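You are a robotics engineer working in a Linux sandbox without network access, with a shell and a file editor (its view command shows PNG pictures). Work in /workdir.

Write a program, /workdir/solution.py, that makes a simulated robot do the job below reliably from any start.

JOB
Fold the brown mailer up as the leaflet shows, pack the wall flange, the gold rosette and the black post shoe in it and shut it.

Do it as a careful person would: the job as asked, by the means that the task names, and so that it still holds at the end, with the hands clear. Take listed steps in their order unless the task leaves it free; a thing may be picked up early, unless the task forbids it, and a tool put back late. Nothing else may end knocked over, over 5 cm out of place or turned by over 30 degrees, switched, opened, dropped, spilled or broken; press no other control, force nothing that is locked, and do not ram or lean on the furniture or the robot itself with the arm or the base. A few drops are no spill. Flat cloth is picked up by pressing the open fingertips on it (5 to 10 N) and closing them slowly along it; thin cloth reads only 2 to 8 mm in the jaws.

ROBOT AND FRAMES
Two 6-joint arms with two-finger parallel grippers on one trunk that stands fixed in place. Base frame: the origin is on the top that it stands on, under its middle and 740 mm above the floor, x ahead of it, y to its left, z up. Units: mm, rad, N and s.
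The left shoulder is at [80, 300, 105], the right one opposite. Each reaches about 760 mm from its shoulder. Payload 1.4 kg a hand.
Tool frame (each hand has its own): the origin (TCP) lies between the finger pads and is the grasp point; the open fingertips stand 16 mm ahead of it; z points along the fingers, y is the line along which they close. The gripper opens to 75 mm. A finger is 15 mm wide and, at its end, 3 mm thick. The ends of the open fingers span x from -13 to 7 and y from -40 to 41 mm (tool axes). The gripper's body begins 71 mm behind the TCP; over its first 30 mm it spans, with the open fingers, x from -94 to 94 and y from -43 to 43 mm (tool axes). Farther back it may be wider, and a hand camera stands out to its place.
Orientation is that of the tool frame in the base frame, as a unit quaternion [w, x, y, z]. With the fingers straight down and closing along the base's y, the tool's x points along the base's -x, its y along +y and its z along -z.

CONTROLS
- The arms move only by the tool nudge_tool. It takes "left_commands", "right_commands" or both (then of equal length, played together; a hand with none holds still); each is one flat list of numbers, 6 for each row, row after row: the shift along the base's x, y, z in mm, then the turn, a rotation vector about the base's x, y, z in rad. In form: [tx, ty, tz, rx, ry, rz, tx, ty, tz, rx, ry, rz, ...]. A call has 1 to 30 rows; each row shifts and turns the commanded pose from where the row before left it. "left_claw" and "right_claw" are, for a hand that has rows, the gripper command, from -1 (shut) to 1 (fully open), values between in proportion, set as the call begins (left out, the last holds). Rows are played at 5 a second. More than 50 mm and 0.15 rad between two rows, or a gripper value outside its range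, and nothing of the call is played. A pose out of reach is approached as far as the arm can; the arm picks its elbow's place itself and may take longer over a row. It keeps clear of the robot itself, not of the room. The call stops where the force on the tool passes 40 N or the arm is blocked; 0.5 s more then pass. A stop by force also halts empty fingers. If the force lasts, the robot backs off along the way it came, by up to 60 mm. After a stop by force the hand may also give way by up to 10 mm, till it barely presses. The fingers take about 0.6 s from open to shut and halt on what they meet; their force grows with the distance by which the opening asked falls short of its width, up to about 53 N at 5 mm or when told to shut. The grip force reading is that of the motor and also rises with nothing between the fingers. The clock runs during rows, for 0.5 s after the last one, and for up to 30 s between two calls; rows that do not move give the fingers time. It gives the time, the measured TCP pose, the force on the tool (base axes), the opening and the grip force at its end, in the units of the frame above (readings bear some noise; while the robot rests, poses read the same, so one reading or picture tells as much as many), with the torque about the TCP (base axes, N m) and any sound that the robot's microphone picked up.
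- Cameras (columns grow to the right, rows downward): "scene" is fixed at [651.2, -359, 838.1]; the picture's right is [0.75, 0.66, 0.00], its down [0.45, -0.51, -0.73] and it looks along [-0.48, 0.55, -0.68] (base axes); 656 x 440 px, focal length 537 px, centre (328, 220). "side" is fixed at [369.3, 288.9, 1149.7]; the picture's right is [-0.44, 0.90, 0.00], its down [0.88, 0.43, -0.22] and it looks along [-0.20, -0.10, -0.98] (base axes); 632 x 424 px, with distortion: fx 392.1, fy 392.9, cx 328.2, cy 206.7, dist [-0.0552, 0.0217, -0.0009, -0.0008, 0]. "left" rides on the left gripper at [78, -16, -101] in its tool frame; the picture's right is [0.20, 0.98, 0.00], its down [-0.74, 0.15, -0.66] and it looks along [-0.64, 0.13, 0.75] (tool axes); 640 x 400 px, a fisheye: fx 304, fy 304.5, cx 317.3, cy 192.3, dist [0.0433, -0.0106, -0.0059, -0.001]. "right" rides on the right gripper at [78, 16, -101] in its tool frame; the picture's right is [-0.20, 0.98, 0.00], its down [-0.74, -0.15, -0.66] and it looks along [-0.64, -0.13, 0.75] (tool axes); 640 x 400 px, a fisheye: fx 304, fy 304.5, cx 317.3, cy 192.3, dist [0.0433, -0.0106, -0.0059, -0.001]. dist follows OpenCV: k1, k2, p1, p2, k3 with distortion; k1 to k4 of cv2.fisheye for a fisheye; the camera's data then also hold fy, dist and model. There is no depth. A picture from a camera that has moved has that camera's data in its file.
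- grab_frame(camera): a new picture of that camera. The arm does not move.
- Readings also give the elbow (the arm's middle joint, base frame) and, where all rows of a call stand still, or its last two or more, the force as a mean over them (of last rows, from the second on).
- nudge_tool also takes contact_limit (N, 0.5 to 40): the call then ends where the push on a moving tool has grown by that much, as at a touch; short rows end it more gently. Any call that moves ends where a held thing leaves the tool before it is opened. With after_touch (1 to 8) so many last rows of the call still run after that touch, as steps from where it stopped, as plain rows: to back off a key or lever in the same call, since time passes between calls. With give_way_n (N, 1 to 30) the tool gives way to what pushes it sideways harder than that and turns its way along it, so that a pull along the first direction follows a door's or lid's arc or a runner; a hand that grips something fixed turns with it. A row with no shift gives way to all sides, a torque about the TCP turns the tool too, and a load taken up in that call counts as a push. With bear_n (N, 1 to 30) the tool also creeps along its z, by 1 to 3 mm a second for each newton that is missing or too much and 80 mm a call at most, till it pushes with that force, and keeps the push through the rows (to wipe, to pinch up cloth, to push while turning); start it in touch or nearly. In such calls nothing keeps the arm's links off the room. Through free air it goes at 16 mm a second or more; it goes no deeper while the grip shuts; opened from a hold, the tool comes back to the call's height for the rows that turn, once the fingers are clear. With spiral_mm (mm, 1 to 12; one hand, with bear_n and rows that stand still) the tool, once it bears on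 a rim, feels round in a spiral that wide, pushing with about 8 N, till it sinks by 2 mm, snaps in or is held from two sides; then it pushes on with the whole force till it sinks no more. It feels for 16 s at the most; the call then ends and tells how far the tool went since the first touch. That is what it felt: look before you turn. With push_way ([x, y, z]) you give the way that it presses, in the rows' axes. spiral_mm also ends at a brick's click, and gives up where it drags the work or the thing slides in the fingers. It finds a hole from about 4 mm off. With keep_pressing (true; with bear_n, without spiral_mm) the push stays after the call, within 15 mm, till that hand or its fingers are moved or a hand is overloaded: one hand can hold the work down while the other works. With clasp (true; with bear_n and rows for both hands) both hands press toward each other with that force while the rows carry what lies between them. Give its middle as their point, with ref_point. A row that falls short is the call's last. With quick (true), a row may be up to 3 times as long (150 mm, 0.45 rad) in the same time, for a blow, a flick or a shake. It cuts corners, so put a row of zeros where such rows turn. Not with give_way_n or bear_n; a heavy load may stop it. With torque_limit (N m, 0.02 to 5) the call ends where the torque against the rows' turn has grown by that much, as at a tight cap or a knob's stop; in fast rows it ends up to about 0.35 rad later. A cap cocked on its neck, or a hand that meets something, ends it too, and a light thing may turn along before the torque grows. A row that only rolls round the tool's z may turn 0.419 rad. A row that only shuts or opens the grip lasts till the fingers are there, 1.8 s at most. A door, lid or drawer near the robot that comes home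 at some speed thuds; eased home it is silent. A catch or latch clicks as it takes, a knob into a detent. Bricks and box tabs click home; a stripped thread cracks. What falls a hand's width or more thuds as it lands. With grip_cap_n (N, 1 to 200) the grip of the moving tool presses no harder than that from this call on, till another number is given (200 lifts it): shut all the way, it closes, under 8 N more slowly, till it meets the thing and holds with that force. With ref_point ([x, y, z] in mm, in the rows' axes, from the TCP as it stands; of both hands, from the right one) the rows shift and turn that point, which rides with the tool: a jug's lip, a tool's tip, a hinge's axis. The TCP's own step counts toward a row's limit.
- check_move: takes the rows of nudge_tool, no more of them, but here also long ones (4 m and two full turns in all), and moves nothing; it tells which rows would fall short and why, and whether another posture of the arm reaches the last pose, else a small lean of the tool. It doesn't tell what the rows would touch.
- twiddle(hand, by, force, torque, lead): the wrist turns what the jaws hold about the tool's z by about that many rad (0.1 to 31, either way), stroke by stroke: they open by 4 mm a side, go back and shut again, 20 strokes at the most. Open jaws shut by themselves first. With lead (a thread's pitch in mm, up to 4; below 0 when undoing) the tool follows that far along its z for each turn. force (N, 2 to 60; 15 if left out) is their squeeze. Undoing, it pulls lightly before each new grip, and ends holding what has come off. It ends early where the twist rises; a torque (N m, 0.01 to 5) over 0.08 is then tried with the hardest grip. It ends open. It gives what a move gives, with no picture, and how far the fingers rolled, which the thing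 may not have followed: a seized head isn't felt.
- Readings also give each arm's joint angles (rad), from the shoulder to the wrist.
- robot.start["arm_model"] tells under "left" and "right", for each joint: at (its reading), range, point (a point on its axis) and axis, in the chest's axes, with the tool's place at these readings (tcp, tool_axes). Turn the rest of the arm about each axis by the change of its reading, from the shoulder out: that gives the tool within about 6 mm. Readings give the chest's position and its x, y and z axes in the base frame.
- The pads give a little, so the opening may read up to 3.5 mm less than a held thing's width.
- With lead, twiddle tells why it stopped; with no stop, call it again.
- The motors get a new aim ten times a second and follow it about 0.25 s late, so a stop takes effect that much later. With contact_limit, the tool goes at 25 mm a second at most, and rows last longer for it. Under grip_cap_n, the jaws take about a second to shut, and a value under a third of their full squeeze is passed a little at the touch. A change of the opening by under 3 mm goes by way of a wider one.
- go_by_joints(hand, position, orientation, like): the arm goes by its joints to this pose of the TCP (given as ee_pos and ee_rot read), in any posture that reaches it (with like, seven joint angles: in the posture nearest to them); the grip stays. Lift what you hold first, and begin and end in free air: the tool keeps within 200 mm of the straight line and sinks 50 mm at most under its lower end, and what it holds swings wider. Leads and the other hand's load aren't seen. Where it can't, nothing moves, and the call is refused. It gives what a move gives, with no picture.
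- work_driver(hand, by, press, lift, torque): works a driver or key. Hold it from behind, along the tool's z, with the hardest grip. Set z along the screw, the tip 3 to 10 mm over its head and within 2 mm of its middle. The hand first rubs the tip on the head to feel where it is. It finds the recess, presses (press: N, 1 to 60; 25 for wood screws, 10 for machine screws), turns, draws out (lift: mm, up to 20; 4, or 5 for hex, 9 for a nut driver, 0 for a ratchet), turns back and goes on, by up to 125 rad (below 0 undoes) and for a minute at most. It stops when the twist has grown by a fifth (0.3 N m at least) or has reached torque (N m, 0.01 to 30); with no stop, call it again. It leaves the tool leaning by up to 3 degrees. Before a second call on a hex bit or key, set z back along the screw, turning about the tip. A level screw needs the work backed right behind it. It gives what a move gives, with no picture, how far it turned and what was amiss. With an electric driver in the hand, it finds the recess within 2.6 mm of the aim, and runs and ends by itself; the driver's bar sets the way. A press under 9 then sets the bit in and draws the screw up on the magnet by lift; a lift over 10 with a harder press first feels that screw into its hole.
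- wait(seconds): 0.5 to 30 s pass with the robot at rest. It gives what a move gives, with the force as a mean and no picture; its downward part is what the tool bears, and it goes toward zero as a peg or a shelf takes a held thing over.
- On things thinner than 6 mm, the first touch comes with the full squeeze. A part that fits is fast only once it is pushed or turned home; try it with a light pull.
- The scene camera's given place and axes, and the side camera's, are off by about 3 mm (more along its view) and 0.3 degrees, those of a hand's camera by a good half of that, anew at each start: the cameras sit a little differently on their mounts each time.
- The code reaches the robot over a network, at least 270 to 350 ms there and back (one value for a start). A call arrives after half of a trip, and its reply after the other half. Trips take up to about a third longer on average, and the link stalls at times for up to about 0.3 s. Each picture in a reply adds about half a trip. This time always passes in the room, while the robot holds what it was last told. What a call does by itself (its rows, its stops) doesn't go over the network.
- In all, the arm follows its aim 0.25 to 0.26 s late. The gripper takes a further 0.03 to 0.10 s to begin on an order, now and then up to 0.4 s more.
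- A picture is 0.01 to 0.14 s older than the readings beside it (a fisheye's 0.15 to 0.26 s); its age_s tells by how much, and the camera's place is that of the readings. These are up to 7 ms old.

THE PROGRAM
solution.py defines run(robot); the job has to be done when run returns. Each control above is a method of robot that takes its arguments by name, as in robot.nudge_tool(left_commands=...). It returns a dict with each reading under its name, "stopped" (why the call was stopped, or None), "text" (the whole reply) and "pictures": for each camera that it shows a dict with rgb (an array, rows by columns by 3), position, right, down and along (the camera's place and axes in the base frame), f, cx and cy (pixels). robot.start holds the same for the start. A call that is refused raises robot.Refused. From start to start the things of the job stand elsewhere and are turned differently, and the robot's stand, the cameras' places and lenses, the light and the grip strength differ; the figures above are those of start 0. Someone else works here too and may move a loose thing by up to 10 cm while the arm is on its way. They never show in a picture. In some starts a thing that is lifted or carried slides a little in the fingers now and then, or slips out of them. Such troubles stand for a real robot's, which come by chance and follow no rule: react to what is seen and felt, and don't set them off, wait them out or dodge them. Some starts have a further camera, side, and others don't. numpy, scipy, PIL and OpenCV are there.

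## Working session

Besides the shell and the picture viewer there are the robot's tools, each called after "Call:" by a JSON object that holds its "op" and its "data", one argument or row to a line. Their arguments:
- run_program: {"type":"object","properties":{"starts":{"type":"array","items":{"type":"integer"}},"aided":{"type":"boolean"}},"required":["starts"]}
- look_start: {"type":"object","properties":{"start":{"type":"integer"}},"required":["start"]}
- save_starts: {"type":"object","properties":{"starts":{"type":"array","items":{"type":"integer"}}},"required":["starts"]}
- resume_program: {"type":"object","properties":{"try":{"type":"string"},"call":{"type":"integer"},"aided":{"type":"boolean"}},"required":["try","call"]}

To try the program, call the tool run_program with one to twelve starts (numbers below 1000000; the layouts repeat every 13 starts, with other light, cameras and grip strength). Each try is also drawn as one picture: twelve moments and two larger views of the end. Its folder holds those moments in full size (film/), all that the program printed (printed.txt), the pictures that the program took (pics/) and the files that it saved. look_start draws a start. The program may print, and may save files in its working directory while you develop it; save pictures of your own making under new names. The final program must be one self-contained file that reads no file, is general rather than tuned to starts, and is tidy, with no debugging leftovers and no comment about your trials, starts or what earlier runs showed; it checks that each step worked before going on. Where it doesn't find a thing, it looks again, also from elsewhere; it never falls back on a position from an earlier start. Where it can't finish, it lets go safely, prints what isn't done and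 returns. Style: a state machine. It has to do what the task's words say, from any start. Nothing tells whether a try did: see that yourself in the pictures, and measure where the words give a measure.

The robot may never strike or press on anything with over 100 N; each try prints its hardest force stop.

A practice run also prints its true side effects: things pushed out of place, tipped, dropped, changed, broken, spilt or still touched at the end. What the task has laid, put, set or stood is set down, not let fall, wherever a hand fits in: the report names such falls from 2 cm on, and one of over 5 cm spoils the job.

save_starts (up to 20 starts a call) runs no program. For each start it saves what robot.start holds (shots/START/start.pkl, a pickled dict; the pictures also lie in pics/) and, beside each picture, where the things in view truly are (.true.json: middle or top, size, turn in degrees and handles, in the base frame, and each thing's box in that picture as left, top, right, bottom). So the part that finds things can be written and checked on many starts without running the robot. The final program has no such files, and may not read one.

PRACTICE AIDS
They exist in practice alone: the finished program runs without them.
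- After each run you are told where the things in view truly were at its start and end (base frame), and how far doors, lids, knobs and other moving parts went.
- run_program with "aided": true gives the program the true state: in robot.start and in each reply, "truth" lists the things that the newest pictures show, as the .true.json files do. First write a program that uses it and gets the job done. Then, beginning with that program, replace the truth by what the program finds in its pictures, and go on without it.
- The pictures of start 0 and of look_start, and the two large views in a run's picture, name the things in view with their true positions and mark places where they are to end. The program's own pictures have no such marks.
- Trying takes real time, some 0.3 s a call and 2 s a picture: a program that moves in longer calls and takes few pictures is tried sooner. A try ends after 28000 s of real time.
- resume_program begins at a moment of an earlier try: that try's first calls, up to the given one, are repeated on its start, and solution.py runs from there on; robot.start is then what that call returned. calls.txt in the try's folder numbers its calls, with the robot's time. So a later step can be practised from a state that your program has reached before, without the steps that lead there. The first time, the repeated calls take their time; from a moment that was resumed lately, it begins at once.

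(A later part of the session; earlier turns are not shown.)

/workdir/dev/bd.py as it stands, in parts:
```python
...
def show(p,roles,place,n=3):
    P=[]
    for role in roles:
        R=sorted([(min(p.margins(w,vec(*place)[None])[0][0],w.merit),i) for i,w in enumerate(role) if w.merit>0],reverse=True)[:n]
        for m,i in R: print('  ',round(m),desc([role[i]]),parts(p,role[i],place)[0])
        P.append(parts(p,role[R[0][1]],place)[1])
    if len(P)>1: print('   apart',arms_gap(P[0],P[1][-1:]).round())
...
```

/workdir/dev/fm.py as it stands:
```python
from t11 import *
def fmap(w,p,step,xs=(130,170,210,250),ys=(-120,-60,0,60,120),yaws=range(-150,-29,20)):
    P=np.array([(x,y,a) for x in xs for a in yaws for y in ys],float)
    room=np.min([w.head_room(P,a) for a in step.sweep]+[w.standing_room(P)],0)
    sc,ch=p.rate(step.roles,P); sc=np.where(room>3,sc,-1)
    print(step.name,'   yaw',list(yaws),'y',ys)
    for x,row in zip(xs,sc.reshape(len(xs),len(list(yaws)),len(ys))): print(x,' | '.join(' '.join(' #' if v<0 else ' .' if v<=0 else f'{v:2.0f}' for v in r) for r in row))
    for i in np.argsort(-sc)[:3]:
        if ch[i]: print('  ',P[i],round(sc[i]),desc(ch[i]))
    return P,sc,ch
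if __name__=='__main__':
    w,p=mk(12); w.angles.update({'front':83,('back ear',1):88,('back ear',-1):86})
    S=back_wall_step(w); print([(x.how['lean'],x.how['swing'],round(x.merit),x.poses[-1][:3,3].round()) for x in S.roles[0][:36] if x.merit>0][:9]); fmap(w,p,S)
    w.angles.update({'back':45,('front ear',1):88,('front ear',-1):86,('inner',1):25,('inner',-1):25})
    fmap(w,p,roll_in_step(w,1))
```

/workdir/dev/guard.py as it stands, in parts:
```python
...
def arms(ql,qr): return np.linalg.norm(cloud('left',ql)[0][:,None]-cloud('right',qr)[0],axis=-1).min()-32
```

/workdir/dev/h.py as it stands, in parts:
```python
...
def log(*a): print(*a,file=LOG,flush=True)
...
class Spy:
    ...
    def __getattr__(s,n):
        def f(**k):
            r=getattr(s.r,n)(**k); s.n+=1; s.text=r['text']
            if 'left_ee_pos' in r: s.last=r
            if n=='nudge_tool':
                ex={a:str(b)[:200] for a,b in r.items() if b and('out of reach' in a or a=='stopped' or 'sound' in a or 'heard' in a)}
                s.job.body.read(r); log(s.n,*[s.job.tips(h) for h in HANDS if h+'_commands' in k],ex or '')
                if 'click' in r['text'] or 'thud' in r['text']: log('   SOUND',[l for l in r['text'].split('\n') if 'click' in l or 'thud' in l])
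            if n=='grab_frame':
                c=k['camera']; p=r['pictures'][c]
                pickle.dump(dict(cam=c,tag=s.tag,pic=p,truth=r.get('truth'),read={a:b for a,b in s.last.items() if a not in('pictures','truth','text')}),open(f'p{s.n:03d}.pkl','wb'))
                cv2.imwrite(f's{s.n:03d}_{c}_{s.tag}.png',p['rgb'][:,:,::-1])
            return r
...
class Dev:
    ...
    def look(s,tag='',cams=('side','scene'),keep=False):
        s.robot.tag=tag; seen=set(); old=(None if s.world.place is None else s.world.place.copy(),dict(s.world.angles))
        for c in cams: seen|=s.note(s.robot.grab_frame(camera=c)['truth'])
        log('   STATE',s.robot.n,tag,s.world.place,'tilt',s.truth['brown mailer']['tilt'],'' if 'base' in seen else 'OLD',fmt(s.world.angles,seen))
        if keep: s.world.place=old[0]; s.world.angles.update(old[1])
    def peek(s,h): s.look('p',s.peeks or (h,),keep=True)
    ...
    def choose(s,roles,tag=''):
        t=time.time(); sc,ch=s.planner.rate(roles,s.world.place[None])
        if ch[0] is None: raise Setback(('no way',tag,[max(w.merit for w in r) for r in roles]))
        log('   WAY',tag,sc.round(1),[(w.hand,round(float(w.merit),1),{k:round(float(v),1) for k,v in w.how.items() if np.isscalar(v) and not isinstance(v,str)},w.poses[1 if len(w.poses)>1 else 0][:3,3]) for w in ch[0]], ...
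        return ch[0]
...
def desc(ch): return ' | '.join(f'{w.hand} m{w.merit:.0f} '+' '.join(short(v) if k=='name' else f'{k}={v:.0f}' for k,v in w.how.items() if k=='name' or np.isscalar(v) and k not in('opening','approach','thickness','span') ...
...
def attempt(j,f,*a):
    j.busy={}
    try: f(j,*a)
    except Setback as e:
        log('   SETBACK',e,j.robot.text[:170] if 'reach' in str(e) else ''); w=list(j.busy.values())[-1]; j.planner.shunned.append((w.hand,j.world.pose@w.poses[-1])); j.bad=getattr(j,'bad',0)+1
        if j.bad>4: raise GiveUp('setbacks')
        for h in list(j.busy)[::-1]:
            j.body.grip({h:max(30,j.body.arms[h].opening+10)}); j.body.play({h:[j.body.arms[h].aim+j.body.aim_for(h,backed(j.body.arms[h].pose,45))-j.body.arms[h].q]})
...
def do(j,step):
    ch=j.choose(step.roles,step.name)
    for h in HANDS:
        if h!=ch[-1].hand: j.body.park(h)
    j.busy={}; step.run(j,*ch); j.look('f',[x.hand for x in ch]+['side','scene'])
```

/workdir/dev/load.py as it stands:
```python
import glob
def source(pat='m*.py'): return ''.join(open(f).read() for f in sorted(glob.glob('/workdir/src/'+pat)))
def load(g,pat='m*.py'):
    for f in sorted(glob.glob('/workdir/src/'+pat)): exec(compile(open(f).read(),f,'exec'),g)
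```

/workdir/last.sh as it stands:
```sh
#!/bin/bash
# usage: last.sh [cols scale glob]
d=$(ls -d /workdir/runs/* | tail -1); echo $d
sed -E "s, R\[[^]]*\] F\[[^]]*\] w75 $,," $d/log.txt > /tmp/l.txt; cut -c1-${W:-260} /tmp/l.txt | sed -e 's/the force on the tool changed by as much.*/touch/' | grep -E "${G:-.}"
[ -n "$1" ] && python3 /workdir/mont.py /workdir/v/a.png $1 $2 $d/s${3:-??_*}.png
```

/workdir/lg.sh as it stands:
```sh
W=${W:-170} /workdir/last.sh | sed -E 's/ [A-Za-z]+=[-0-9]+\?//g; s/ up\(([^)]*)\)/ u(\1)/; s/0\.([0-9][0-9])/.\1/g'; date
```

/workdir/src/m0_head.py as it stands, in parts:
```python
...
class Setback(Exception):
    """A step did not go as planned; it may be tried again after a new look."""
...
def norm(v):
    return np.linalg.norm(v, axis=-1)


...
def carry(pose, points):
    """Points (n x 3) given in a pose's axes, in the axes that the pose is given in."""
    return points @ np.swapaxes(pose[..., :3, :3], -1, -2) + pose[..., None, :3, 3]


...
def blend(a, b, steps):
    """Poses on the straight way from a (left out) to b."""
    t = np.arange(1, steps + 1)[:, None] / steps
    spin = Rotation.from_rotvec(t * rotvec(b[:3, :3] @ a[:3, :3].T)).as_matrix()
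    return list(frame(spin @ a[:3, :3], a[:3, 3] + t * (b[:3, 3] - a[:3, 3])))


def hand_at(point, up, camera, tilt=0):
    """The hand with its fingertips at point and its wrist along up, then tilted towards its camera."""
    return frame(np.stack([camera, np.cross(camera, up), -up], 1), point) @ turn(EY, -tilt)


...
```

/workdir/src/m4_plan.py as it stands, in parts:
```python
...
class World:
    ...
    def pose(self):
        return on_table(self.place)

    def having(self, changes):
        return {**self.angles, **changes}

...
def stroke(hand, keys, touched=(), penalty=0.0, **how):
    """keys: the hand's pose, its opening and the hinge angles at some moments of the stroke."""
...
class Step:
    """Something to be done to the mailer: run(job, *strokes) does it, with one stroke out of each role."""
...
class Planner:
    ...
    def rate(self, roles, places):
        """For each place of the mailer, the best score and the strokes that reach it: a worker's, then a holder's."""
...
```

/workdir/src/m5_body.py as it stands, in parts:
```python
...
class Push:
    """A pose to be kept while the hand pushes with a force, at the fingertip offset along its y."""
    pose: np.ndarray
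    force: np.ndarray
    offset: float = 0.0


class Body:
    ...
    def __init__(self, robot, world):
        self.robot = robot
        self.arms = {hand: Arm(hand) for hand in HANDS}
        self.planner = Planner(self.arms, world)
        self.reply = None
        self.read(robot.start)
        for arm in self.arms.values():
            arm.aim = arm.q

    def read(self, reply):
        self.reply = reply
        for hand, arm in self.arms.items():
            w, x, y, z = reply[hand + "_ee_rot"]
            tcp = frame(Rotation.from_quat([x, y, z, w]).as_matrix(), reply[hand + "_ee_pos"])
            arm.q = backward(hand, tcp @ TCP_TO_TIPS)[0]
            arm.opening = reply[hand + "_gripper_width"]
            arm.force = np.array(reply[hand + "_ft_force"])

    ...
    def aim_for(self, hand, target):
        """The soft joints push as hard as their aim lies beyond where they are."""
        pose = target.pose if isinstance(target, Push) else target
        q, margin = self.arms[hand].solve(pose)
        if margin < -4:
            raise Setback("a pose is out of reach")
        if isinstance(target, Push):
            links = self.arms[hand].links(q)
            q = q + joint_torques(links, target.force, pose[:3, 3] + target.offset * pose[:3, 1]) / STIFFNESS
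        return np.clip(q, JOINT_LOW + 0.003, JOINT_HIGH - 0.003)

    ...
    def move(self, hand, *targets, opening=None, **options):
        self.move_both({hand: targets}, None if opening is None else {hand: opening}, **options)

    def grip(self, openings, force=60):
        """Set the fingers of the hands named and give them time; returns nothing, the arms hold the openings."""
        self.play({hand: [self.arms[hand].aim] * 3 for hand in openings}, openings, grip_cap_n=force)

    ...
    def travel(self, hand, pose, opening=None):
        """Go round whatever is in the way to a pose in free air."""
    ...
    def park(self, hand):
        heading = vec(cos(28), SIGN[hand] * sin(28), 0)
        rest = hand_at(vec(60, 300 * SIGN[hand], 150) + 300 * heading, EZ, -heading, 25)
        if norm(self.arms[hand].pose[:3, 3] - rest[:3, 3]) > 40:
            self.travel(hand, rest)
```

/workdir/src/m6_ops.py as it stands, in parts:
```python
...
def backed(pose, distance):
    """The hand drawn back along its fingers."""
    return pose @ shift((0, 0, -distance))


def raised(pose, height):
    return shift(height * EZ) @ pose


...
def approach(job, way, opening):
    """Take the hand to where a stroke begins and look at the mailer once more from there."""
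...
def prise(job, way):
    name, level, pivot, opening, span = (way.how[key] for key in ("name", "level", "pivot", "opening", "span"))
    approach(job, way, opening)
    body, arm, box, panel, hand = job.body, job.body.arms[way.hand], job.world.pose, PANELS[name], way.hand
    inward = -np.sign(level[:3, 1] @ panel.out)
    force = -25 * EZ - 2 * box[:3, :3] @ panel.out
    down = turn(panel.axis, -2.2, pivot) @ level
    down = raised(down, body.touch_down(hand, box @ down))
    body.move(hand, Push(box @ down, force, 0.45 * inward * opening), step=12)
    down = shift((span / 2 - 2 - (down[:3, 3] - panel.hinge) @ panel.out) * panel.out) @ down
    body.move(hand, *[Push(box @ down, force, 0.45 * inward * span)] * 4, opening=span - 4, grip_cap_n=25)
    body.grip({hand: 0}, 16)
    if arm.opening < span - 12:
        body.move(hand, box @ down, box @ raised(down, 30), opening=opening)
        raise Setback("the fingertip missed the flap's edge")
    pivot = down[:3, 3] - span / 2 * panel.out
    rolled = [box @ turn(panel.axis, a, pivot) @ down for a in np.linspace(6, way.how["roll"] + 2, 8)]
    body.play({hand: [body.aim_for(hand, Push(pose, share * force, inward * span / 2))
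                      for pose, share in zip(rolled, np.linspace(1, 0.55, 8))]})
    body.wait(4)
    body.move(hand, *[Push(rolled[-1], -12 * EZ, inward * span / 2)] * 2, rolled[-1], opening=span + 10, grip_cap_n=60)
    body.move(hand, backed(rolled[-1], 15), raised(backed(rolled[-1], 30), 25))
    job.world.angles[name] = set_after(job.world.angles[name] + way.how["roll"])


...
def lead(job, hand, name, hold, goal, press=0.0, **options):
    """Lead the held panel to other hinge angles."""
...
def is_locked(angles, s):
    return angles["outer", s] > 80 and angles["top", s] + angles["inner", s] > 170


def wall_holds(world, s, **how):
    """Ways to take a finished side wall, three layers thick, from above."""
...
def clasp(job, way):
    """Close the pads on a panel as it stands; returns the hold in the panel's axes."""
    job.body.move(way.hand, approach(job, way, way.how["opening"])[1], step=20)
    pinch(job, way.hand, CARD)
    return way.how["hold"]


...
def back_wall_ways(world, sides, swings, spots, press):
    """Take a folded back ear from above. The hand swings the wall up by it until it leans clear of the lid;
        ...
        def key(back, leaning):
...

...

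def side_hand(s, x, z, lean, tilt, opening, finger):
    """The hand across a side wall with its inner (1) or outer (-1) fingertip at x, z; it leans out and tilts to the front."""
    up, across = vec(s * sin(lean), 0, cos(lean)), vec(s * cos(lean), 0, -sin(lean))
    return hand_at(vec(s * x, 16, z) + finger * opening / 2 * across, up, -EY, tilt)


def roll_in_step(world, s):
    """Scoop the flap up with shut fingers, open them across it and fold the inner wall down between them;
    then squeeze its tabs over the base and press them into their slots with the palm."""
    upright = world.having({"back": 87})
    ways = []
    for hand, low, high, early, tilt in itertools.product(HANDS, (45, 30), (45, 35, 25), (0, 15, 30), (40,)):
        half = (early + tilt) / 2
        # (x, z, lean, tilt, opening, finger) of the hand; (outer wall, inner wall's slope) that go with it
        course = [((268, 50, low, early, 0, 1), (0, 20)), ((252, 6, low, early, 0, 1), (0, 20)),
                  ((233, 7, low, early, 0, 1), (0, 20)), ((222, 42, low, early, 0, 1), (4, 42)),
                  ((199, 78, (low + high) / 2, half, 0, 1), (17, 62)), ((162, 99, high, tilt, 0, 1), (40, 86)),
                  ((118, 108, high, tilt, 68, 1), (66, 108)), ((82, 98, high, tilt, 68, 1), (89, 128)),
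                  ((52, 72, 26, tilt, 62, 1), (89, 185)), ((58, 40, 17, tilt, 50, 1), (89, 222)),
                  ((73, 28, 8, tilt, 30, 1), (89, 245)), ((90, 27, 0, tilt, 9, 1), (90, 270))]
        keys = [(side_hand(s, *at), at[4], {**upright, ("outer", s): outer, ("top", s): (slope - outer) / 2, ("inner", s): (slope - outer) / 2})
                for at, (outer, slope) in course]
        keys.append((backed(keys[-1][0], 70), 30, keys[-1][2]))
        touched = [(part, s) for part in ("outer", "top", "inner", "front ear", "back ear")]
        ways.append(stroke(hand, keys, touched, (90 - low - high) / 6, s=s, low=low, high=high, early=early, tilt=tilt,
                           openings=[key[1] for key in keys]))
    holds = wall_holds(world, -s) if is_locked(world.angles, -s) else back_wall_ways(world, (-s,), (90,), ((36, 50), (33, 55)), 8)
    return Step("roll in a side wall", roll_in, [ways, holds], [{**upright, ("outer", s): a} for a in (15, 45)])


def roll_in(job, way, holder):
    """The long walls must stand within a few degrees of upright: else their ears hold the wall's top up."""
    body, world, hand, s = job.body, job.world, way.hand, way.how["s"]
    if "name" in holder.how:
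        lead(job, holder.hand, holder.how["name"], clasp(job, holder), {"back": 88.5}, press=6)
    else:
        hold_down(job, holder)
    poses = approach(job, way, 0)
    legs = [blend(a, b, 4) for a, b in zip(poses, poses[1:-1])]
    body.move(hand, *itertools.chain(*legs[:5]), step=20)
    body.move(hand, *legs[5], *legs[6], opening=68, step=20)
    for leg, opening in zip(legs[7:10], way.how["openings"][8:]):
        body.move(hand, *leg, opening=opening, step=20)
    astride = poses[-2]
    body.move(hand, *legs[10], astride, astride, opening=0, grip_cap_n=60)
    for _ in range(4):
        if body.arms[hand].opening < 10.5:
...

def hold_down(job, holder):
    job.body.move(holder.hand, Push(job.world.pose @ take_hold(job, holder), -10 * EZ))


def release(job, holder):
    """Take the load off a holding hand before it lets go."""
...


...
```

```bash
cd /workdir; python3 - <<'E'
s=open('src/m5_body.py').read()
s=s.replace('''    """A pose to be kept while the hand pushes with a force, at the fingertip offset along its y."""
    pose: np.ndarray
    force: np.ndarray
    offset: float = 0.0''','''    """A pose to be kept while the hand pushes with a force, at a point given in its own axes."""
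    pose: np.ndarray
    force: np.ndarray
    at: tuple = (0, 0, 0)''')
s=s.replace("pose[:3, 3] + target.offset * pose[:3, 1])","carry(pose, np.array([target.at]))[0])")
s=s.replace("        self.reply = None\n","        self.reply = None\n        self.clicks = 0\n")
s=s.replace("        self.reply = reply\n","        self.reply = reply\n        self.clicks += str(reply.get(\"heard\")).count(\"click\")\n")
open('src/m5_body.py','w').write(s)
s=open('src/m6_ops.py').read()
s=s.replace("force, 0.45 * inward * opening)","force, 0.45 * inward * opening * EY)").replace("force, 0.45 * inward * span)","force, 0.45 * inward * span * EY)").replace("force, inward * span / 2)","force, inward * span / 2 * EY)").replace("-12 * EZ, inward * span / 2)","-12 * EZ, inward * span / 2 * EY)")
a=s.index("def roll_in_step"); b=s.index("def hold_down")
s=s[:a]+'''def roll_in_step(world, s):
    """Scoop the flap up with shut fingers, open them across it and fold the inner wall down between them;
    then squeeze its tabs over the base and press them into their slots with the palm."""
    upright, tilt = world.having({"back": 87}), 40
    scoop = world.angles["outer", s] < 25
    ways = []
    for hand, low, high, early in itertools.product(HANDS, (45, 30), (45, 35, 25), (0, 15, 30) if scoop else (0,)):
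        # (x, z, lean, tilt, opening) of the hand; (outer wall, inner wall's slope) that go with it
        course = [((268, 50, low, early, 0), (0, 20)), ((252, 6, low, early, 0), (0, 20)),
                  ((233, 7, low, early, 0), (0, 20)), ((222, 42, low, early, 0), (4, 42)),
                  ((199, 78, (low + high) / 2, (early + tilt) / 2, 0), (17, 62)), ((162, 99, high, tilt, 0), (40, 86)),
                  ((118, 108, high, tilt, 68), (66, 108))]
        if not scoop:
            course = [((x, z, high, tilt, 75), (55, 160)) for x, z in ((140, 135), (118, 100))]
        course += [((82, 98, high, tilt, 68), (89, 128)), ((52, 72, 26, tilt, 62), (89, 185)),
                   ((58, 40, 17, tilt, 50), (89, 222)), ((73, 28, 8, tilt, 30), (89, 245)), ((90, 27, 0, tilt, 9), (90, 270))]
        keys = [(side_hand(s, *at), at[4], {**upright, ("outer", s): outer, ("top", s): (slope - outer) / 2, ("inner", s): (slope - outer) / 2})
                for at, (outer, slope) in course]
        keys.append((backed(keys[-1][0], 70), 30, keys[-1][2]))
        touched = [(part, s) for part in ("outer", "top", "inner", "front ear", "back ear")]
        ways.append(stroke(hand, keys, touched, (90 - low - high) / 6, s=s, openings=[key[1] for key in keys]))
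    holds = wall_holds(world, -s) if is_locked(world.angles, -s) else back_wall_ways(world, (-s,), (90,), ((36, 50), (33, 55)), 8)
    return Step("roll in a side wall", roll_in, [ways, holds], [{**upright, ("outer", s): a} for a in (15, 45)])


def roll_in(job, way, holder):
    """The long walls must stand within a few degrees of upright: else their ears hold the wall's top up."""
    body, world, hand, s, openings = job.body, job.world, way.hand, way.how["s"], way.how["openings"]
    if "name" in holder.how:
        lead(job, holder.hand, holder.how["name"], clasp(job, holder), {"back": 88.5}, press=6)
    else:
        hold_down(job, holder)
    poses = approach(job, way, openings[0])
    legs = zip(openings[1:], [blend(a, b, 4) for a, b in zip(poses, poses[1:-1])])
    for opening, alike in itertools.groupby(legs, key=lambda leg: leg[0]):
        body.move(hand, *[pose for _, leg in alike for pose in leg], opening=opening * (opening > 10), step=20, grip_cap_n=60)
    astride, clicks = poses[-2], body.clicks
    for _ in range(4):
        body.grip({hand: 0})
        if body.arms[hand].opening < 10.5:
            break
        body.grip({hand: body.arms[hand].opening + 4})
    body.grip({hand: 13})
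    body.move(hand, raised(astride, -5), *[Push(raised(astride, -11), -15 * EZ, (13, 0, -87))] * 2, step=8)
    for force in (20, 40, 60):
        if body.clicks < clicks + 2:
            body.grip({hand: 0}, force)
            body.grip({hand: 14})
    job.peek(holder.hand)
    body.move(hand, raised(astride, -9), astride, poses[-1], opening=30)
    release(job, holder)
    if body.clicks == clicks:
        world.angles.update({("outer", s): 72.0, ("top", s): 42.0, ("inner", s): 72.0})
        raise Setback("the tabs did not click home")
    world.angles.update({(part, s): 90.0 for part in ("outer", "top", "inner")}, back=86.0)


'''+s[b:]
s=s.replace('''def side_hand(s, x, z, lean, tilt, opening, finger):
    """The hand across a side wall with its inner (1) or outer (-1) fingertip at x, z; it leans out and tilts to the front."""''','''def side_hand(s, x, z, lean, tilt, opening):
    """The hand across a side wall with its inner fingertip at x, z; it leans out and tilts to the front."""''').replace("+ finger * opening / 2 * across","+ opening / 2 * across")
open('src/m6_ops.py','w').write(s)
s=open('dev/h.py').read()
s=s.replace("s.job.body.read(r); log(","c=s.job.body.clicks; s.job.body.read(r); s.job.body.clicks=c; log(").replace("                if 'click' in r['text'] or 'thud' in r['text']: log('   SOUND',[l for l in r['text'].split('\\n') if 'click' in l or 'thud' in l])\n","")
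s=s.replace("j.busy={}; step.run(j,*ch); j.look(","attempt(j,step.run,*ch); j.look(")
s=s.replace("""log('   WAY',tag,sc.round(1),[(w.hand,round(float(w.merit),1),{k:round(float(v),1) for k,v in w.how.items() if np.isscalar(v) and not isinstance(v,str)},w.poses[1 if len(w.poses)>1 else 0][:3,3]) for w in ch[0]],f'{time.time()-t:.1f}s')""","log('   WAY',tag,sc.round(1),desc(ch[0]),f'{time.time()-t:.1f}s')")
open('dev/h.py','w').write(s)
E
cat > solution.py <<'E'
import sys; sys.path.insert(0,'/workdir/dev')
from h import *
@guarded
def run(j):
    j.look('a',('side','left')); j.peeks=('side',)
    w=j.world
    w.angles.update({('inner',1):76,('inner',-1):14,('back ear',1):89})
    for s in (1,-1):
      for k in range(2):
        if not is_locked(w.angles,s): do(j,roll_in_step(w,s))
    j.body.park(LEFT)
    for n in ('wall flange','gold rosette','black post shoe'):
        c=vec(*j.truth[n]['centre']); d=c-(60,-300,0); d[2]=0; d/=norm(d)
        j.body.travel(RIGHT,hand_at(c+50*EZ-10*d,EZ,-d,25),75); j.look('part',(RIGHT,))
E
cd dev; cat > t21.py <<'E'
from bd import *
w,p=mk(12); w.angles.update({'front':87,'back':83,('back ear',1):88,('back ear',-1):88,('front ear',1):88,('front ear',-1):86,('inner',1):76,('outer',1):76,('top',1):39,('inner',-1):15})
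S=roll_in_step(w,1); print([round(x.merit) for x in S.roles[1]]); print(p.rate(S.roles,vec(222,8,-88)[None])[0])
w.angles.update({('inner',1):90,('outer',1):90,('top',1):90,'back':86})
S=roll_in_step(w,-1); print([round(x.merit) for x in S.roles[1]]); print(p.rate(S.roles,vec(222,8,-88)[None])[0]); show(p,S.roles,(222,8,-88),2)
E
python3 t21.py
```

```text
[-18, -14, -16, -16, -16, -16, -11, -13, 9, 3, 14, 24, -18, -14, -16, -16, -16, -16, -11, -13, 9, 3, 14, 24]
[7.4]
[-14, 24, 23, 0, -11, -6, -8, -4, -17, -12, 23, 19, 1, -1, -9, -23, -14, 24, 23, 0, -7, -6, -8, -4, -17, -12, 23, 19, 4, 3, -9, -23]
[2.3]
   1 left m7 s=-1 [-252.   16.    6.] J4@0=22 slack=19 pole=53@12p8 foot=49@10p8 base=7@1p8 upper=1@1p8
   1 left m8 s=-1 [-252.   16.    6.] J3@7=18 slack=13 pole=53@12p8 foot=49@10p8 base=7@1p8 upper=1@1p8
   24 right m24  [ 95. -15.  44.] J4@0=27 slack=27 
   24 left m24  [ 95. -15.  44.] J4@0=15 slack=15 
   apart [221. 217. 199. 181. 146. 102.  91.  61.  40.  17.   1.  -6.  34.]
```

```bash
cd /workdir; python3 - <<'E'
s=open('src/m6_ops.py').read()
s=s.replace("vec(s * x, 16, z) + opening","vec(s * x, np.interp(x, (160, 220), (16, 38)), z) + opening")
open('src/m6_ops.py','w').write(s)
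E
cd dev; python3 t21.py | tail -6
```

```text
[4.7]
   11 left m11 s=-1 [-252.   38.    6.] J4@0=18 slack=13 pole=53@12p8 foot=49@10p8 base=28@2p8 upper=18@3p8
   11 left m13 s=-1 [-252.   38.    6.] J3@7=11 slack=5 pole=53@12p8 foot=49@10p8 base=27@4p8 upper=11@4p8
   24 right m24  [ 95. -15.  44.] J4@0=27 slack=27 
   24 left m24  [ 95. -15.  44.] J4@0=15 slack=15 
   apart [228. 229. 211. 187. 151. 106.  92.  62.  40.  17.   1.  -6.  34.]
```

Call:
{"op": "resume_program", "data": {
  "try": "060_start12",
  "call": 433,
  "aided": true
}}

```text
start 12: the program ran to its end; ended at 1067 s after 96 calls; force stops 0; side effects: none; picture: runs/061_start12/film.png
truly, at the start (base frame, mm): brown mailer middle [132.0, -75.0, 2.0], turned -97.0 degrees; wall flange middle [171.0, -455.0, 24.0], turned -122.0 degrees; brown mailer inside top [136.0, -76.0, 3.0], turned -97.0 degrees; gold rosette middle [243.0, -500.0, 24.0], turned -122.0 degrees; black post shoe middle [315.0, -545.0, 23.0], turned -122.0 degrees; order board middle [243.0, -500.0, 8.0], turned -122.0 degrees; brown mailer left lid wing middle [326.0, 16.0, 2.0], turned to 0.0 degrees (shut 90.0, open 0.0); brown mailer left inner wall middle [157.0, 134.0, 2.0], turned to 0.0 degrees (shut 90.0, open 0.0); brown mailer left back ear middle [236.0, 33.0, 2.0], turned to 0.0 degrees (shut 90.0, open 0.0); brown mailer left wall top middle [152.0, 96.0, 2.0], turned to 0.0 degrees (shut 90.0, open 0.0); brown mailer left outer wall middle [148.0, 58.0, 2.0], turned to -0.0 degrees (shut 90.0, open 0.0); brown mailer right inner wall middle [108.0, -285.0, 2.0], turned to 0.0 degrees (shut 90.0, open 0.0); brown mailer right wall top middle [112.0, -247.0, 2.0], turned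 to 0.0 degrees (shut 90.0, open 0.0); brown mailer lid middle [314.0, -97.0, 2.0], turned to -0.0 degrees (shut 90.0, open 0.0); brown mailer tuck flap middle [400.0, -107.0, 2.0], turned to -0.0 degrees (shut 90.0, open 0.0); leaflet middle [540.0, -106.0, 133.0], turned -89.0 degrees
truly, at the end (base frame, mm): brown mailer middle [230.0, 8.0, 2.0], turned -91.0 degrees; wall flange middle [171.0, -455.0, 24.0], turned -122.0 degrees; brown mailer inside top [234.0, 8.0, 3.0], turned -91.0 degrees; gold rosette middle [243.0, -500.0, 24.0], turned -122.0 degrees; black post shoe middle [315.0, -545.0, 23.0], turned -122.0 degrees; order board middle [243.0, -500.0, 8.0], turned -122.0 degrees; brown mailer left inner wall middle [233.0, 218.0, 10.0], turned to 14.3 degrees (shut 90.0, open 0.0); brown mailer right wall top middle [227.0, -156.0, 36.0], turned to 23.4 degrees (shut 90.0, open 0.0); brown mailer right inner wall middle [227.0, -148.0, 72.0], turned to 56.8 degrees (shut 90.0, open 0.0); brown mailer left wall top middle [232.0, 181.0, 2.0], turned to -0.8 degrees (shut 90.0, open 0.0); brown mailer right outer wall middle [227.0, -122.0, 18.0], turned to 26.9 degrees (shut 90.0, open 0.0); brown mailer left lid wing middle [378.0, 119.0, 89.0], turned to 0.4 degrees (shut 90.0, open 0.0); brown mailer right front ear middle [182.0, -95.0, 42.0], turned to 70.7 degrees (shut 90.0, open 0.0); brown mailer left outer wall middle [232.0, 142.0, 2.0], turned to 0.1 degrees (shut 90.0, open 0.0); brown mailer left back ear middle [295.0, 102.0, 43.0], turned to 88.4 degrees (shut 90.0, open 0.0); brown mailer right back ear middle [292.0, -96.0, 42.0], turned to 71.6 degrees (shut 90.0, open 0.0)
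truly, parts that move: brown mailer left lid wing turns from 90 (shut) to 0 (open) degrees: 0 at the start, 0 to 0.5 on the way, 0.4 at the end; brown mailer left inner wall turns from 90 (shut) to 0 (open) degrees: 0 at the start, 0 to 14.3 on the way, 14.3 at the end; brown mailer left back ear turns from 90 (shut) to 0 (open) degrees: 0 at the start, 0 to 93.5 on the way, 88.4 at the end; brown mailer left wall top turns from 90 (shut) to 0 (open) degrees: 0 at the start, -0.9 to 0 on the way, -0.8 at the end; brown mailer left outer wall turns from 90 (shut) to 0 (open) degrees: -0 at the start, -0 to 0.8 on the way, 0.1 at the end; brown mailer right inner wall turns from 90 (shut) to 0 (open) degrees: 0 at the start, 0 to 134.1 on the way, 56.8 at the end; brown mailer right wall top turns from 90 (shut) to 0 (open) degrees: 0 at the start, -0.6 to 72.9 on the way, 23.4 at the end; brown mailer lid turns from 90 (shut) to 0 (open) degrees: -0 at the start, -0.6 to 0.1 on the way, 0 at the end
```

```bash
cd /workdir; ./lg.sh
```

```text
/workdir/runs/061_start12
   STATE 2 a [222.   8. -88.] tilt 0  front=87 back=83 RFe=88 RBe=87 Ro=76 Ri=76 LFe=87 LBe=89
   WAY roll in a side wall [5.7] right m13 s=1 [145.  16.  73.] | left m15 LBe lean=52 swing=90 up=50 [-95.  33.  48.] 0.0s
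3 R (442,95,152.8)(468,80,152.9) u(-.22,-.37,.90) F(1,1,1) w29.8 g0 
4 L (-106,1,87.7)(-82,1,88.0) u(-.01,-.68,.73) F(-1,0,-1) w24.0 g0 
   STATE 5 c [225.   8. -88.] tilt 17  front=86 back=44 RFe=88 Ri=71 LFe=87 LBe=89 Li=14
7 L (-106,34,53.1)(-82,34,53.3) u(-.00,-.68,.74) F(1,-2,1) w24.0 g0 
8 L (-95,33,50.4)(-94,33,50.4) u(-.00,-.67,.74) F(-0,-0,0) w0.7 g3 
9 L (-95,33,50.4)(-94,33,50.4) u(-.00,-.67,.74) F(1,0,-0) w0.7 g4 
10 L (-98,33,50.4)(-92,33,50.4) u(-.00,-.67,.74) F(1,1,-0) w5.7 g0 
11 L (-95,33,50.4)(-95,33,50.4) u(-.00,-.67,.74) F(-0,-1,-0) w0.1 g51 
12 L (-108,33,50.4)(-81,33,50.5) u(-.00,-.67,.74) F(-0,0,-1) w27.8 g0 
13 L (-109,2,85.1)(-81,2,85.2) u(-.00,-.67,.74) F(-0,1,-1) w27.8 g0 
   SETBACK the card is not between the pads 
14 L (-115,2,85.9)(-77,2,86.1) u(-.00,-.67,.74) F(-0,1,-1) w37.9 g0 
15 L (-115,-29,119.1)(-77,-29,119.3) u(-.00,-.68,.74) F(-2,1,-2) w37.9 g0 
   STATE 19 f [225.   7. -88.] tilt 17  front=86 back=44 RFe=88 Ri=71 LFe=88 LBe=88 Li=14
   WAY roll in a side wall [5.9] right m13 s=1 [145.  16.  73.] | left m15 LBe lean=52 swing=90 up=50 [-95.  68.  52.] 0.0s
20 L (-104,66,107.4)(-80,66,107.5) u(-.00,-.06,1.00) F(1,1,1) w24.0 g0 
   STATE 21 c [225.   7. -88.] tilt 17  front=86 back=44 LFe=88 LBe=88 Li=14
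23 L (-106,67,58.2)(-82,67,58.2) u(.00,-.06,1.00) F(1,0,0) w24.0 g0 
24 L (-95,66,55.6)(-93,66,55.6) u(-.00,-.05,1.00) F(0,-0,-1) w2.6 g14 
25 L (-95,66,55.6)(-93,66,55.6) u(-.00,-.05,1.00) F(-0,0,0) w2.6 g15 
26 L (-97,65,55.6)(-91,65,55.6) u(-.00,-.05,1.00) F(0,-1,0) w6.9 g0 
27 L (-95,66,55.6)(-93,66,55.6) u(-.00,-.05,1.00) F(-1,-1,0) w2.0 g57 
28 L (-95,24,50.2)(-93,23,50.2) u(-.03,-.72,.69) F(0,-2,9) w2.0 g57 
29 R (142,16,137.4)(195,16,85.3) u(.54,-.64,.55) F(2,1,1) w74.3 g0 
   STATE 30 c [223.   5. -88.] tilt 0  back=71 RBe=85 Ro=51 Rt=38 Ri=71 LFe=88 LBe=88
32 R (119,14,104.3)(171,14,51.6) u(.55,-.64,.54) F(1,0,-0) w74.3 g0 
33 R (84,12,96.2)(133,11,48.6) u(.53,-.64,.55) F(1,-2,-1) w68.4 g0 
34 R (55,16,76.6)(110,16,49.5) u(.34,-.65,.68) F(2,0,1) w61.7 g1 
35 R (48,25,67.8)(95,25,49.7) u(.27,-.68,.68) F(4,-3,10) w50.4 g3 
36 R (52,33,69.4)(85,33,61.0) u(.17,-.72,.67) F(7,-6,13) w33.8 g22 
37 R (70,51,80.4)(70,51,80.4) u(.06,-.78,.62) F(3,-0,13) w0.0 g44 
38 R (70,51,80.5)(70,51,80.5) u(.06,-.78,.62) F(2,-0,13) w0.0 g44 
39 R (61,51,83.3)(74,50,81.2) u(.07,-.78,.62) F(1,-0,13) w12.8 g0 
40 R (62,60,75.7)(75,60,73.8) u(.04,-.81,.58) F(2,-0,24) w12.8 g0 
41 R (49,53,65.1)(49,53,65.1) u(.12,-.77,.62) F(-2,2,17) w0.2 g44 
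42 R (39,53,68.5)(52,53,65.3) u(.13,-.78,.61) F(-2,0,19) w13.5 g0 
43 R (36,60,78.1)(36,60,78.1) u(.15,-.80,.57) F(1,0,1) w0.0 g8 {'stopped': 'stopped in row 3 (right hand): the arm was blocked; the commanded pose is now the measured
44 R (37,52,68.8)(51,52,65.2) u(.14,-.78,.61) F(-0,0,0) w14.2 g0 
45 R (44,52,65.5)(44,52,65.5) u(.13,-.78,.62) F(0,-0,1) w0.0 g45 
46 R (39,51,64.1)(52,51,60.7) u(.13,-.77,.62) F(-2,-1,1) w14.2 g0 
   STATE 47 p [237.  22. -87.] tilt 1  back=72 RFe=88 RBe=89 Ro=38 Rt=31 Ri=72 LFe=87 LBe=91
48 R (88,-40,60.8)(118,-39,62.6) u(-.03,-.60,.80) F(-1,1,-3) w29.9 g0 
49 L (-108,34,49.6)(-106,34,49.6) u(.02,-.75,.66) F(2,0,2) w1.8 g57 
50 L (-118,32,48.8)(-94,32,48.6) u(.01,-.75,.67) F(-0,0,-0) w23.8 g0 
51 L (-116,-5,73.3)(-92,-5,72.9) u(.01,-.73,.69) F(0,1,-0) w23.8 g0 
   SETBACK the tabs did not click home 
52 R (84,-40,60.6)(124,-39,63.2) u(-.03,-.59,.80) F(-0,0,-0) w40.1 g0 
53 R (85,-69,94.0)(125,-68,96.9) u(-.04,-.59,.81) F(2,-0,-2) w40.1 g0 
54 L (-121,-5,73.6)(-87,-5,73.0) u(.01,-.73,.69) F(0,-0,0) w33.9 g0 
55 L (-121,-37,106.2)(-87,-38,105.9) u(-.01,-.73,.69) F(-0,1,-1) w33.9 g0 
   STATE 59 f [227.  18. -89.] tilt 0  front=70 back=45 RFe=70 RBe=72 Ro=26 Rt=23 Ri=57 LFe=87 LBe=88 Li=14
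   WAY roll in a side wall [9.9] left m11 s=-1 [-252.   38.    6.] | right m15 RBe lean=52 swing=90 up=50 [95. 67. 52.] 0.1s
60 L (-434,93,144.7)(-404,107,144.7) u(.17,-.36,.92) F(1,-2,-2) w33.9 g0 
61 R (96,53,84.4)(120,55,85.6) u(-.05,-.01,1.00) F(1,-2,-2) w24.2 g0 
62 R (84,64,99.6)(108,64,99.7) u(-.00,-.05,1.00) F(2,-2,-1) w24.2 g0 
   STATE 63 c [227.  18. -89.] tilt 0  front=70 back=45 RFe=70 RBe=72 Ro=26 Rt=23 Ri=57 LBe=88
65 R (83,68,56.5)(107,69,56.4) u(.01,-.07,1.00) F(1,-1,0) w24.2 g0 
66 R (95,68,54.3)(95,68,54.3) u(.00,-.06,1.00) F(-0,-0,-0) w0.3 g0 
67 R (95,68,54.3)(95,68,54.3) u(.00,-.06,1.00) F(-0,-0,0) w0.3 g0 
68 R (93,68,54.2)(98,68,54.2) u(.00,-.06,1.00) F(0,-1,-1) w4.9 g0 
69 R (95,68,54.1)(95,68,54.1) u(.00,-.06,1.00) F(-0,-0,-0) w0.3 g44 
70 R (81,68,54.2)(109,68,54.1) u(.00,-.06,1.00) F(-1,1,1) w28.1 g0 
71 R (82,65,95.7)(110,65,95.7) u(.00,-.05,1.00) F(0,-1,-2) w28.1 g0 
   SETBACK the card is not between the pads 
72 R (76,65,98.4)(114,65,98.3) u(.00,-.05,1.00) F(0,-0,-0) w38.0 g0 
73 R (77,63,144.6)(115,63,144.3) u(.01,-.05,1.00) F(0,1,0) w38.0 g0 
   STATE 77 f [228.  13. -90.] tilt 0  front=70 back=44 RFe=71 RBe=72 Ro=26 Rt=23 Ri=57 LBe=88
   WAY roll in a side wall [9.4] left m11 s=-1 [-252.   38.    6.] | right m14 RBe lean=52 swing=90 up=50 [95. 68. 52.] 0.1s
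78 R (82,64,100.4)(106,64,100.5) u(-.00,-.04,1.00) F(-1,1,1) w23.8 g0 
   STATE 79 c [228.  13. -90.] tilt 0  front=70 back=44 RFe=71 RBe=72 Ro=26 Rt=23 Ri=57 LBe=88
81 R (81,67,54.7)(105,67,54.5) u(.01,-.05,1.00) F(-1,1,2) w23.8 g0 
82 R (95,66,51.8)(95,66,51.8) u(.00,-.05,1.00) F(-1,-0,0) w0.0 g25 
83 R (95,66,51.8)(95,66,51.8) u(.00,-.05,1.00) F(-0,-0,-0) w0.0 g25 
84 R (93,67,51.8)(97,67,51.8) u(.00,-.05,1.00) F(-1,1,0) w3.8 g0 
85 R (95,66,51.8)(95,66,51.8) u(.00,-.05,1.00) F(0,-0,-1) w0.0 g44 
86 R (81,67,51.8)(109,67,51.7) u(.00,-.05,1.00) F(-0,-1,0) w28.2 g0 
87 R (82,63,93.6)(110,63,93.6) u(.00,-.04,1.00) F(1,-2,-3) w28.2 g0 
   SETBACK the card is not between the pads 
88 R (77,63,95.4)(115,63,95.3) u(.00,-.04,1.00) F(1,0,-0) w37.7 g0 
89 R (78,61,140.3)(116,62,140.2) u(.00,-.04,1.00) F(2,-1,-3) w37.7 g0 
   STATE 93 f [230.   8. -91.] tilt 0  front=70 back=44 RFe=71 RBe=72 Ro=27 Rt=23 Ri=57 LBe=88
94 R (426,-16,80.5)(474,-74,80.0) u(-.30,-.26,.92) F(-0,0,0) w75.0 g0 {'right hand out of reach, approached as far as the arm can': "row 12 (row 12: the arm would mee
STOP Setback('the arm was stopped on its way') [('h.py', 73), ('solution.py', 14), ('m5_body.py', 122)]
   STATE 96 stop [230.   8. -91.] tilt 0  back=44 RFe=71 RBe=72 Ro=27 Rt=23 Ri=57 LBe=88 Li=14
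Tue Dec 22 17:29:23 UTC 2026
```

```bash
cd /workdir; python3 - <<'E'
s=open('src/m6_ops.py').read()
s=s.replace('''    release(job, holder)
    if body.clicks == clicks:
        world.angles.update({("outer", s): 72.0, ("top", s): 42.0, ("inner", s): 72.0})
''','''    if body.clicks == clicks and "name" in holder.how:
        lead(job, holder.hand, holder.how["name"], holder.how["hold"], {"back": 47}, press=2)
    release(job, holder)
    if body.clicks == clicks:
        world.angles.update({("outer", s): 52.0, ("top", s): 40.0, ("inner", s): 70.0})
''')
open('src/m6_ops.py','w').write(s)
E
cat > solution.py <<'E'
import sys; sys.path.insert(0,'/workdir/dev')
from h import *
@guarded
def run(j):
    j.look('a',('side','left')); j.peeks=('side',)
    w=j.world
    w.angles.update({('inner',1):19,('inner',-1):14,('back ear',1):89})
    for s in (1,-1):
        do(j,roll_in_step(w,s))
        if not is_locked(w.angles,s): return
    j.body.park(LEFT);j.body.park(RIGHT)
    j.look('parked')
    for n in ('wall flange','gold rosette','black post shoe'):
        c=vec(*j.truth[n]['centre']); d=c-(60,-300,0); d[2]=0; d/=norm(d)
        j.body.travel(RIGHT,hand_at(c+50*EZ-10*d,EZ,-d,25),75); j.look('part',(RIGHT,))
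E
```

```text
(no output)
```

Call:
{"op": "resume_program", "data": {
  "try": "050_start12",
  "call": 400,
  "aided": true
}}

```text
start 12: the program ran to its end; ended at 941 s after 44 calls; force stops 0; side effects: none; picture: runs/062_start12/film.png
truly, at the start (base frame, mm): brown mailer middle [132.0, -75.0, 2.0], turned -97.0 degrees; wall flange middle [171.0, -455.0, 24.0], turned -122.0 degrees; brown mailer inside top [136.0, -76.0, 3.0], turned -97.0 degrees; gold rosette middle [243.0, -500.0, 24.0], turned -122.0 degrees; black post shoe middle [315.0, -545.0, 23.0], turned -122.0 degrees; order board middle [243.0, -500.0, 8.0], turned -122.0 degrees; brown mailer left lid wing middle [326.0, 16.0, 2.0], turned to 0.0 degrees (shut 90.0, open 0.0); brown mailer left inner wall middle [157.0, 134.0, 2.0], turned to 0.0 degrees (shut 90.0, open 0.0); brown mailer left back ear middle [236.0, 33.0, 2.0], turned to 0.0 degrees (shut 90.0, open 0.0); brown mailer left wall top middle [152.0, 96.0, 2.0], turned to 0.0 degrees (shut 90.0, open 0.0); brown mailer left outer wall middle [148.0, 58.0, 2.0], turned to -0.0 degrees (shut 90.0, open 0.0); brown mailer right inner wall middle [108.0, -285.0, 2.0], turned to 0.0 degrees (shut 90.0, open 0.0); brown mailer right wall top middle [112.0, -247.0, 2.0], turned to 0.0 degrees (shut 90.0, open 0.0); brown mailer lid middle [314.0, -97.0, 2.0], turned to -0.0 degrees (shut 90.0, open 0.0); brown mailer tuck flap middle [400.0, -107.0, 2.0], turned to -0.0 degrees (shut 90.0, open 0.0); leaflet middle [540.0, -106.0, 133.0], turned -89.0 degrees
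truly, at the end (base frame, mm): brown mailer middle [229.0, 6.0, 2.0], turned -87.0 degrees; wall flange middle [171.0, -455.0, 24.0], turned -122.0 degrees; brown mailer inside top [233.0, 6.0, 3.0], turned -87.0 degrees; gold rosette middle [243.0, -500.0, 24.0], turned -122.0 degrees; black post shoe middle [315.0, -545.0, 23.0], turned -122.0 degrees; brown mailer right inner wall middle [234.0, -103.0, 73.0], turned to 72.3 degrees (shut 90.0, open 0.0); brown mailer right front ear middle [200.0, -92.0, 37.0], turned to 87.6 degrees (shut 90.0, open 0.0); brown mailer right wall top middle [235.0, -136.0, 61.0], turned to 40.6 degrees (shut 90.0, open 0.0); brown mailer left back ear middle [287.0, 105.0, 43.0], turned to 86.2 degrees (shut 90.0, open 0.0); brown mailer right outer wall middle [234.0, -115.0, 30.0], turned to 51.6 degrees (shut 90.0, open 0.0); brown mailer left lid wing middle [369.0, 126.0, 90.0], turned to 0.4 degrees (shut 90.0, open 0.0); brown mailer front wall middle [170.0, 3.0, 37.0], turned to 86.2 degrees (shut 90.0, open 0.0); brown mailer left front ear middle [191.0, 100.0, 37.0], turned to 87.1 degrees (shut 90.0, open 0.0); brown mailer right back ear middle [296.0, -88.0, 43.0], turned to 87.0 degrees (shut 90.0, open 0.0); brown mailer lid middle [375.0, 12.0, 90.0], turned to 0.0 degrees (shut 90.0, open 0.0); brown mailer left outer wall middle [223.0, 140.0, 2.0], turned to 0.1 degrees (shut 90.0, open 0.0)
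truly, parts that move: brown mailer left lid wing turns from 90 (shut) to 0 (open) degrees: 0 at the start, 0 to 0.5 on the way, 0.4 at the end; brown mailer left inner wall turns from 90 (shut) to 0 (open) degrees: 0 at the start, 0 to 14.3 on the way, 14.3 at the end; brown mailer left back ear turns from 90 (shut) to 0 (open) degrees: 0 at the start, 0 to 90.7 on the way, 86.2 at the end; brown mailer left wall top turns from 90 (shut) to 0 (open) degrees: 0 at the start, -0.9 to 0 on the way, -0.8 at the end; brown mailer left outer wall turns from 90 (shut) to 0 (open) degrees: -0 at the start, -0 to 0.7 on the way, 0.1 at the end; brown mailer right inner wall turns from 90 (shut) to 0 (open) degrees: 0 at the start, 0 to 131.4 on the way, 72.3 at the end; brown mailer right wall top turns from 90 (shut) to 0 (open) degrees: 0 at the start, -0.6 to 72.1 on the way, 40.6 at the end; brown mailer lid turns from 90 (shut) to 0 (open) degrees: -0 at the start, -0.5 to -0 on the way, 0 at the end
```

```bash
cd /workdir; ./lg.sh | tail -n +18
```

```text
19 R (67,21,35.0)(97,21,29.9) u(.13,-.67,.74) F(0,1,0) w30.3 g0 
20 R (89,23,30.2)(98,23,30.1) u(-.00,-.67,.74) F(-1,3,-2) w8.2 g57 
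21 R (90,23,30.2)(98,23,30.1) u(-.00,-.67,.74) F(-2,2,-2) w8.2 g57 
22 R (87,22,30.5)(98,22,30.4) u(.00,-.66,.75) F(1,1,1) w11.1 g9 
23 R (84,23,31.0)(100,22,30.8) u(-.00,-.67,.74) F(2,-0,-1) w15.8 g2 {'stopped': 'stopped in row 2 (right hand): the held thing left the tool; the commanded pose is no
24 L (-97,25,48.1)(-95,25,48.2) u(-.06,-.72,.69) F(-0,-2,10) w2.1 g57 R (87,18,20.0)(100,18,20.0) up(.00,-.65,.76) F(2,-1,16) w13.2 g0 
25 R (88,18,20.1)(99,18,20.1) u(.00,-.65,.76) F(4,-1,18) w10.2 g18 
26 R (85,18,19.8)(99,18,19.7) u(.01,-.65,.76) F(1,-1,16) w14.4 g0 
27 R (89,18,19.7)(98,18,19.7) u(.00,-.65,.76) F(2,-1,17) w9.2 g39 
28 R (86,18,19.7)(100,18,19.5) u(.01,-.65,.76) F(-1,-1,16) w14.1 g0 
29 R (89,18,19.9)(98,18,19.8) u(.00,-.65,.76) F(2,-0,17) w8.5 g57 
30 R (83,18,19.8)(99,18,19.4) u(.01,-.65,.76) F(4,-2,17) w15.7 g15 
   STATE 31 p [224.   5. -88.] tilt 0  back=87 RFe=92 RBe=92 Ro=90 Rt=71 Ri=102 LFe=87 LBe=89
32 R (78,-29,78.3)(109,-28,78.1) u(.01,-.64,.77) F(1,2,-2) w30.7 g0 
33 L (-98,69,55.2)(-96,69,55.3) u(-.06,-.12,.99) F(-1,-1,3) w2.1 g57 
34 L (-99,69,55.5)(-97,69,55.6) u(-.05,-.12,.99) F(-1,-1,1) w2.1 g57 
35 L (-110,70,54.0)(-86,68,55.1) u(-.05,-.12,.99) F(1,-0,0) w24.1 g0 
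36 L (-115,64,94.9)(-91,62,95.9) u(-.05,-.12,.99) F(-1,-1,0) w24.1 g0 
   SETBACK the tabs did not click home 
37 R (75,-26,81.1)(115,-26,81.3) u(-.00,-.65,.76) F(-1,-1,0) w40.4 g0 
38 R (75,-59,111.6)(115,-59,111.9) u(-.00,-.63,.77) F(2,1,-1) w40.5 g0 
39 L (-120,64,95.2)(-86,61,96.6) u(-.05,-.11,.99) F(-1,0,1) w34.1 g0 
40 L (-122,58,139.3)(-88,55,140.8) u(-.05,-.11,.99) F(-1,-1,-2) w34.1 g0 
   STATE 44 f [229.   6. -87.] tilt 0  front=86 back=45 RFe=88 RBe=87 Ro=52 Rt=41 Ri=72 LFe=87 LBe=86
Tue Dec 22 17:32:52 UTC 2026
```

```bash
cd /workdir; python3 - <<'E'
s=open('src/m6_ops.py').read()
a=s.index('''    body.grip({hand: 13})
    body.move(hand, raised(astride, -5)'''); b=s.index("    body.move(hand, raised(astride, -9), astride, poses[-1], opening=30)")
s=s[:a]+'''    for force in (10, 15, 7):
        if body.clicks < clicks + 2:
            body.move(hand, astride, astride, astride, opening=15)
            body.grip({hand: 0}, force)
            job.peek(holder.hand)
            body.move(hand, raised(astride, -4), *[Push(raised(astride, -9), -(14 + force) * EZ, (13, 0, -87))] * 2, step=10)
            job.peek(holder.hand)
            body.grip({hand: 14})
            job.peek(holder.hand)
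'''+s[b:]
s=s.replace('''        body.grip({hand: 0})
        if body.arms[hand].opening < 10.5:
            break
        body.grip({hand: body.arms[hand].opening + 4})
''','''        if body.arms[hand].opening > 10.5:
            body.grip({hand: body.arms[hand].opening + 4})
            body.grip({hand: 0})
''')
open('src/m6_ops.py','w').write(s)
E
```

```text
(no output)
```

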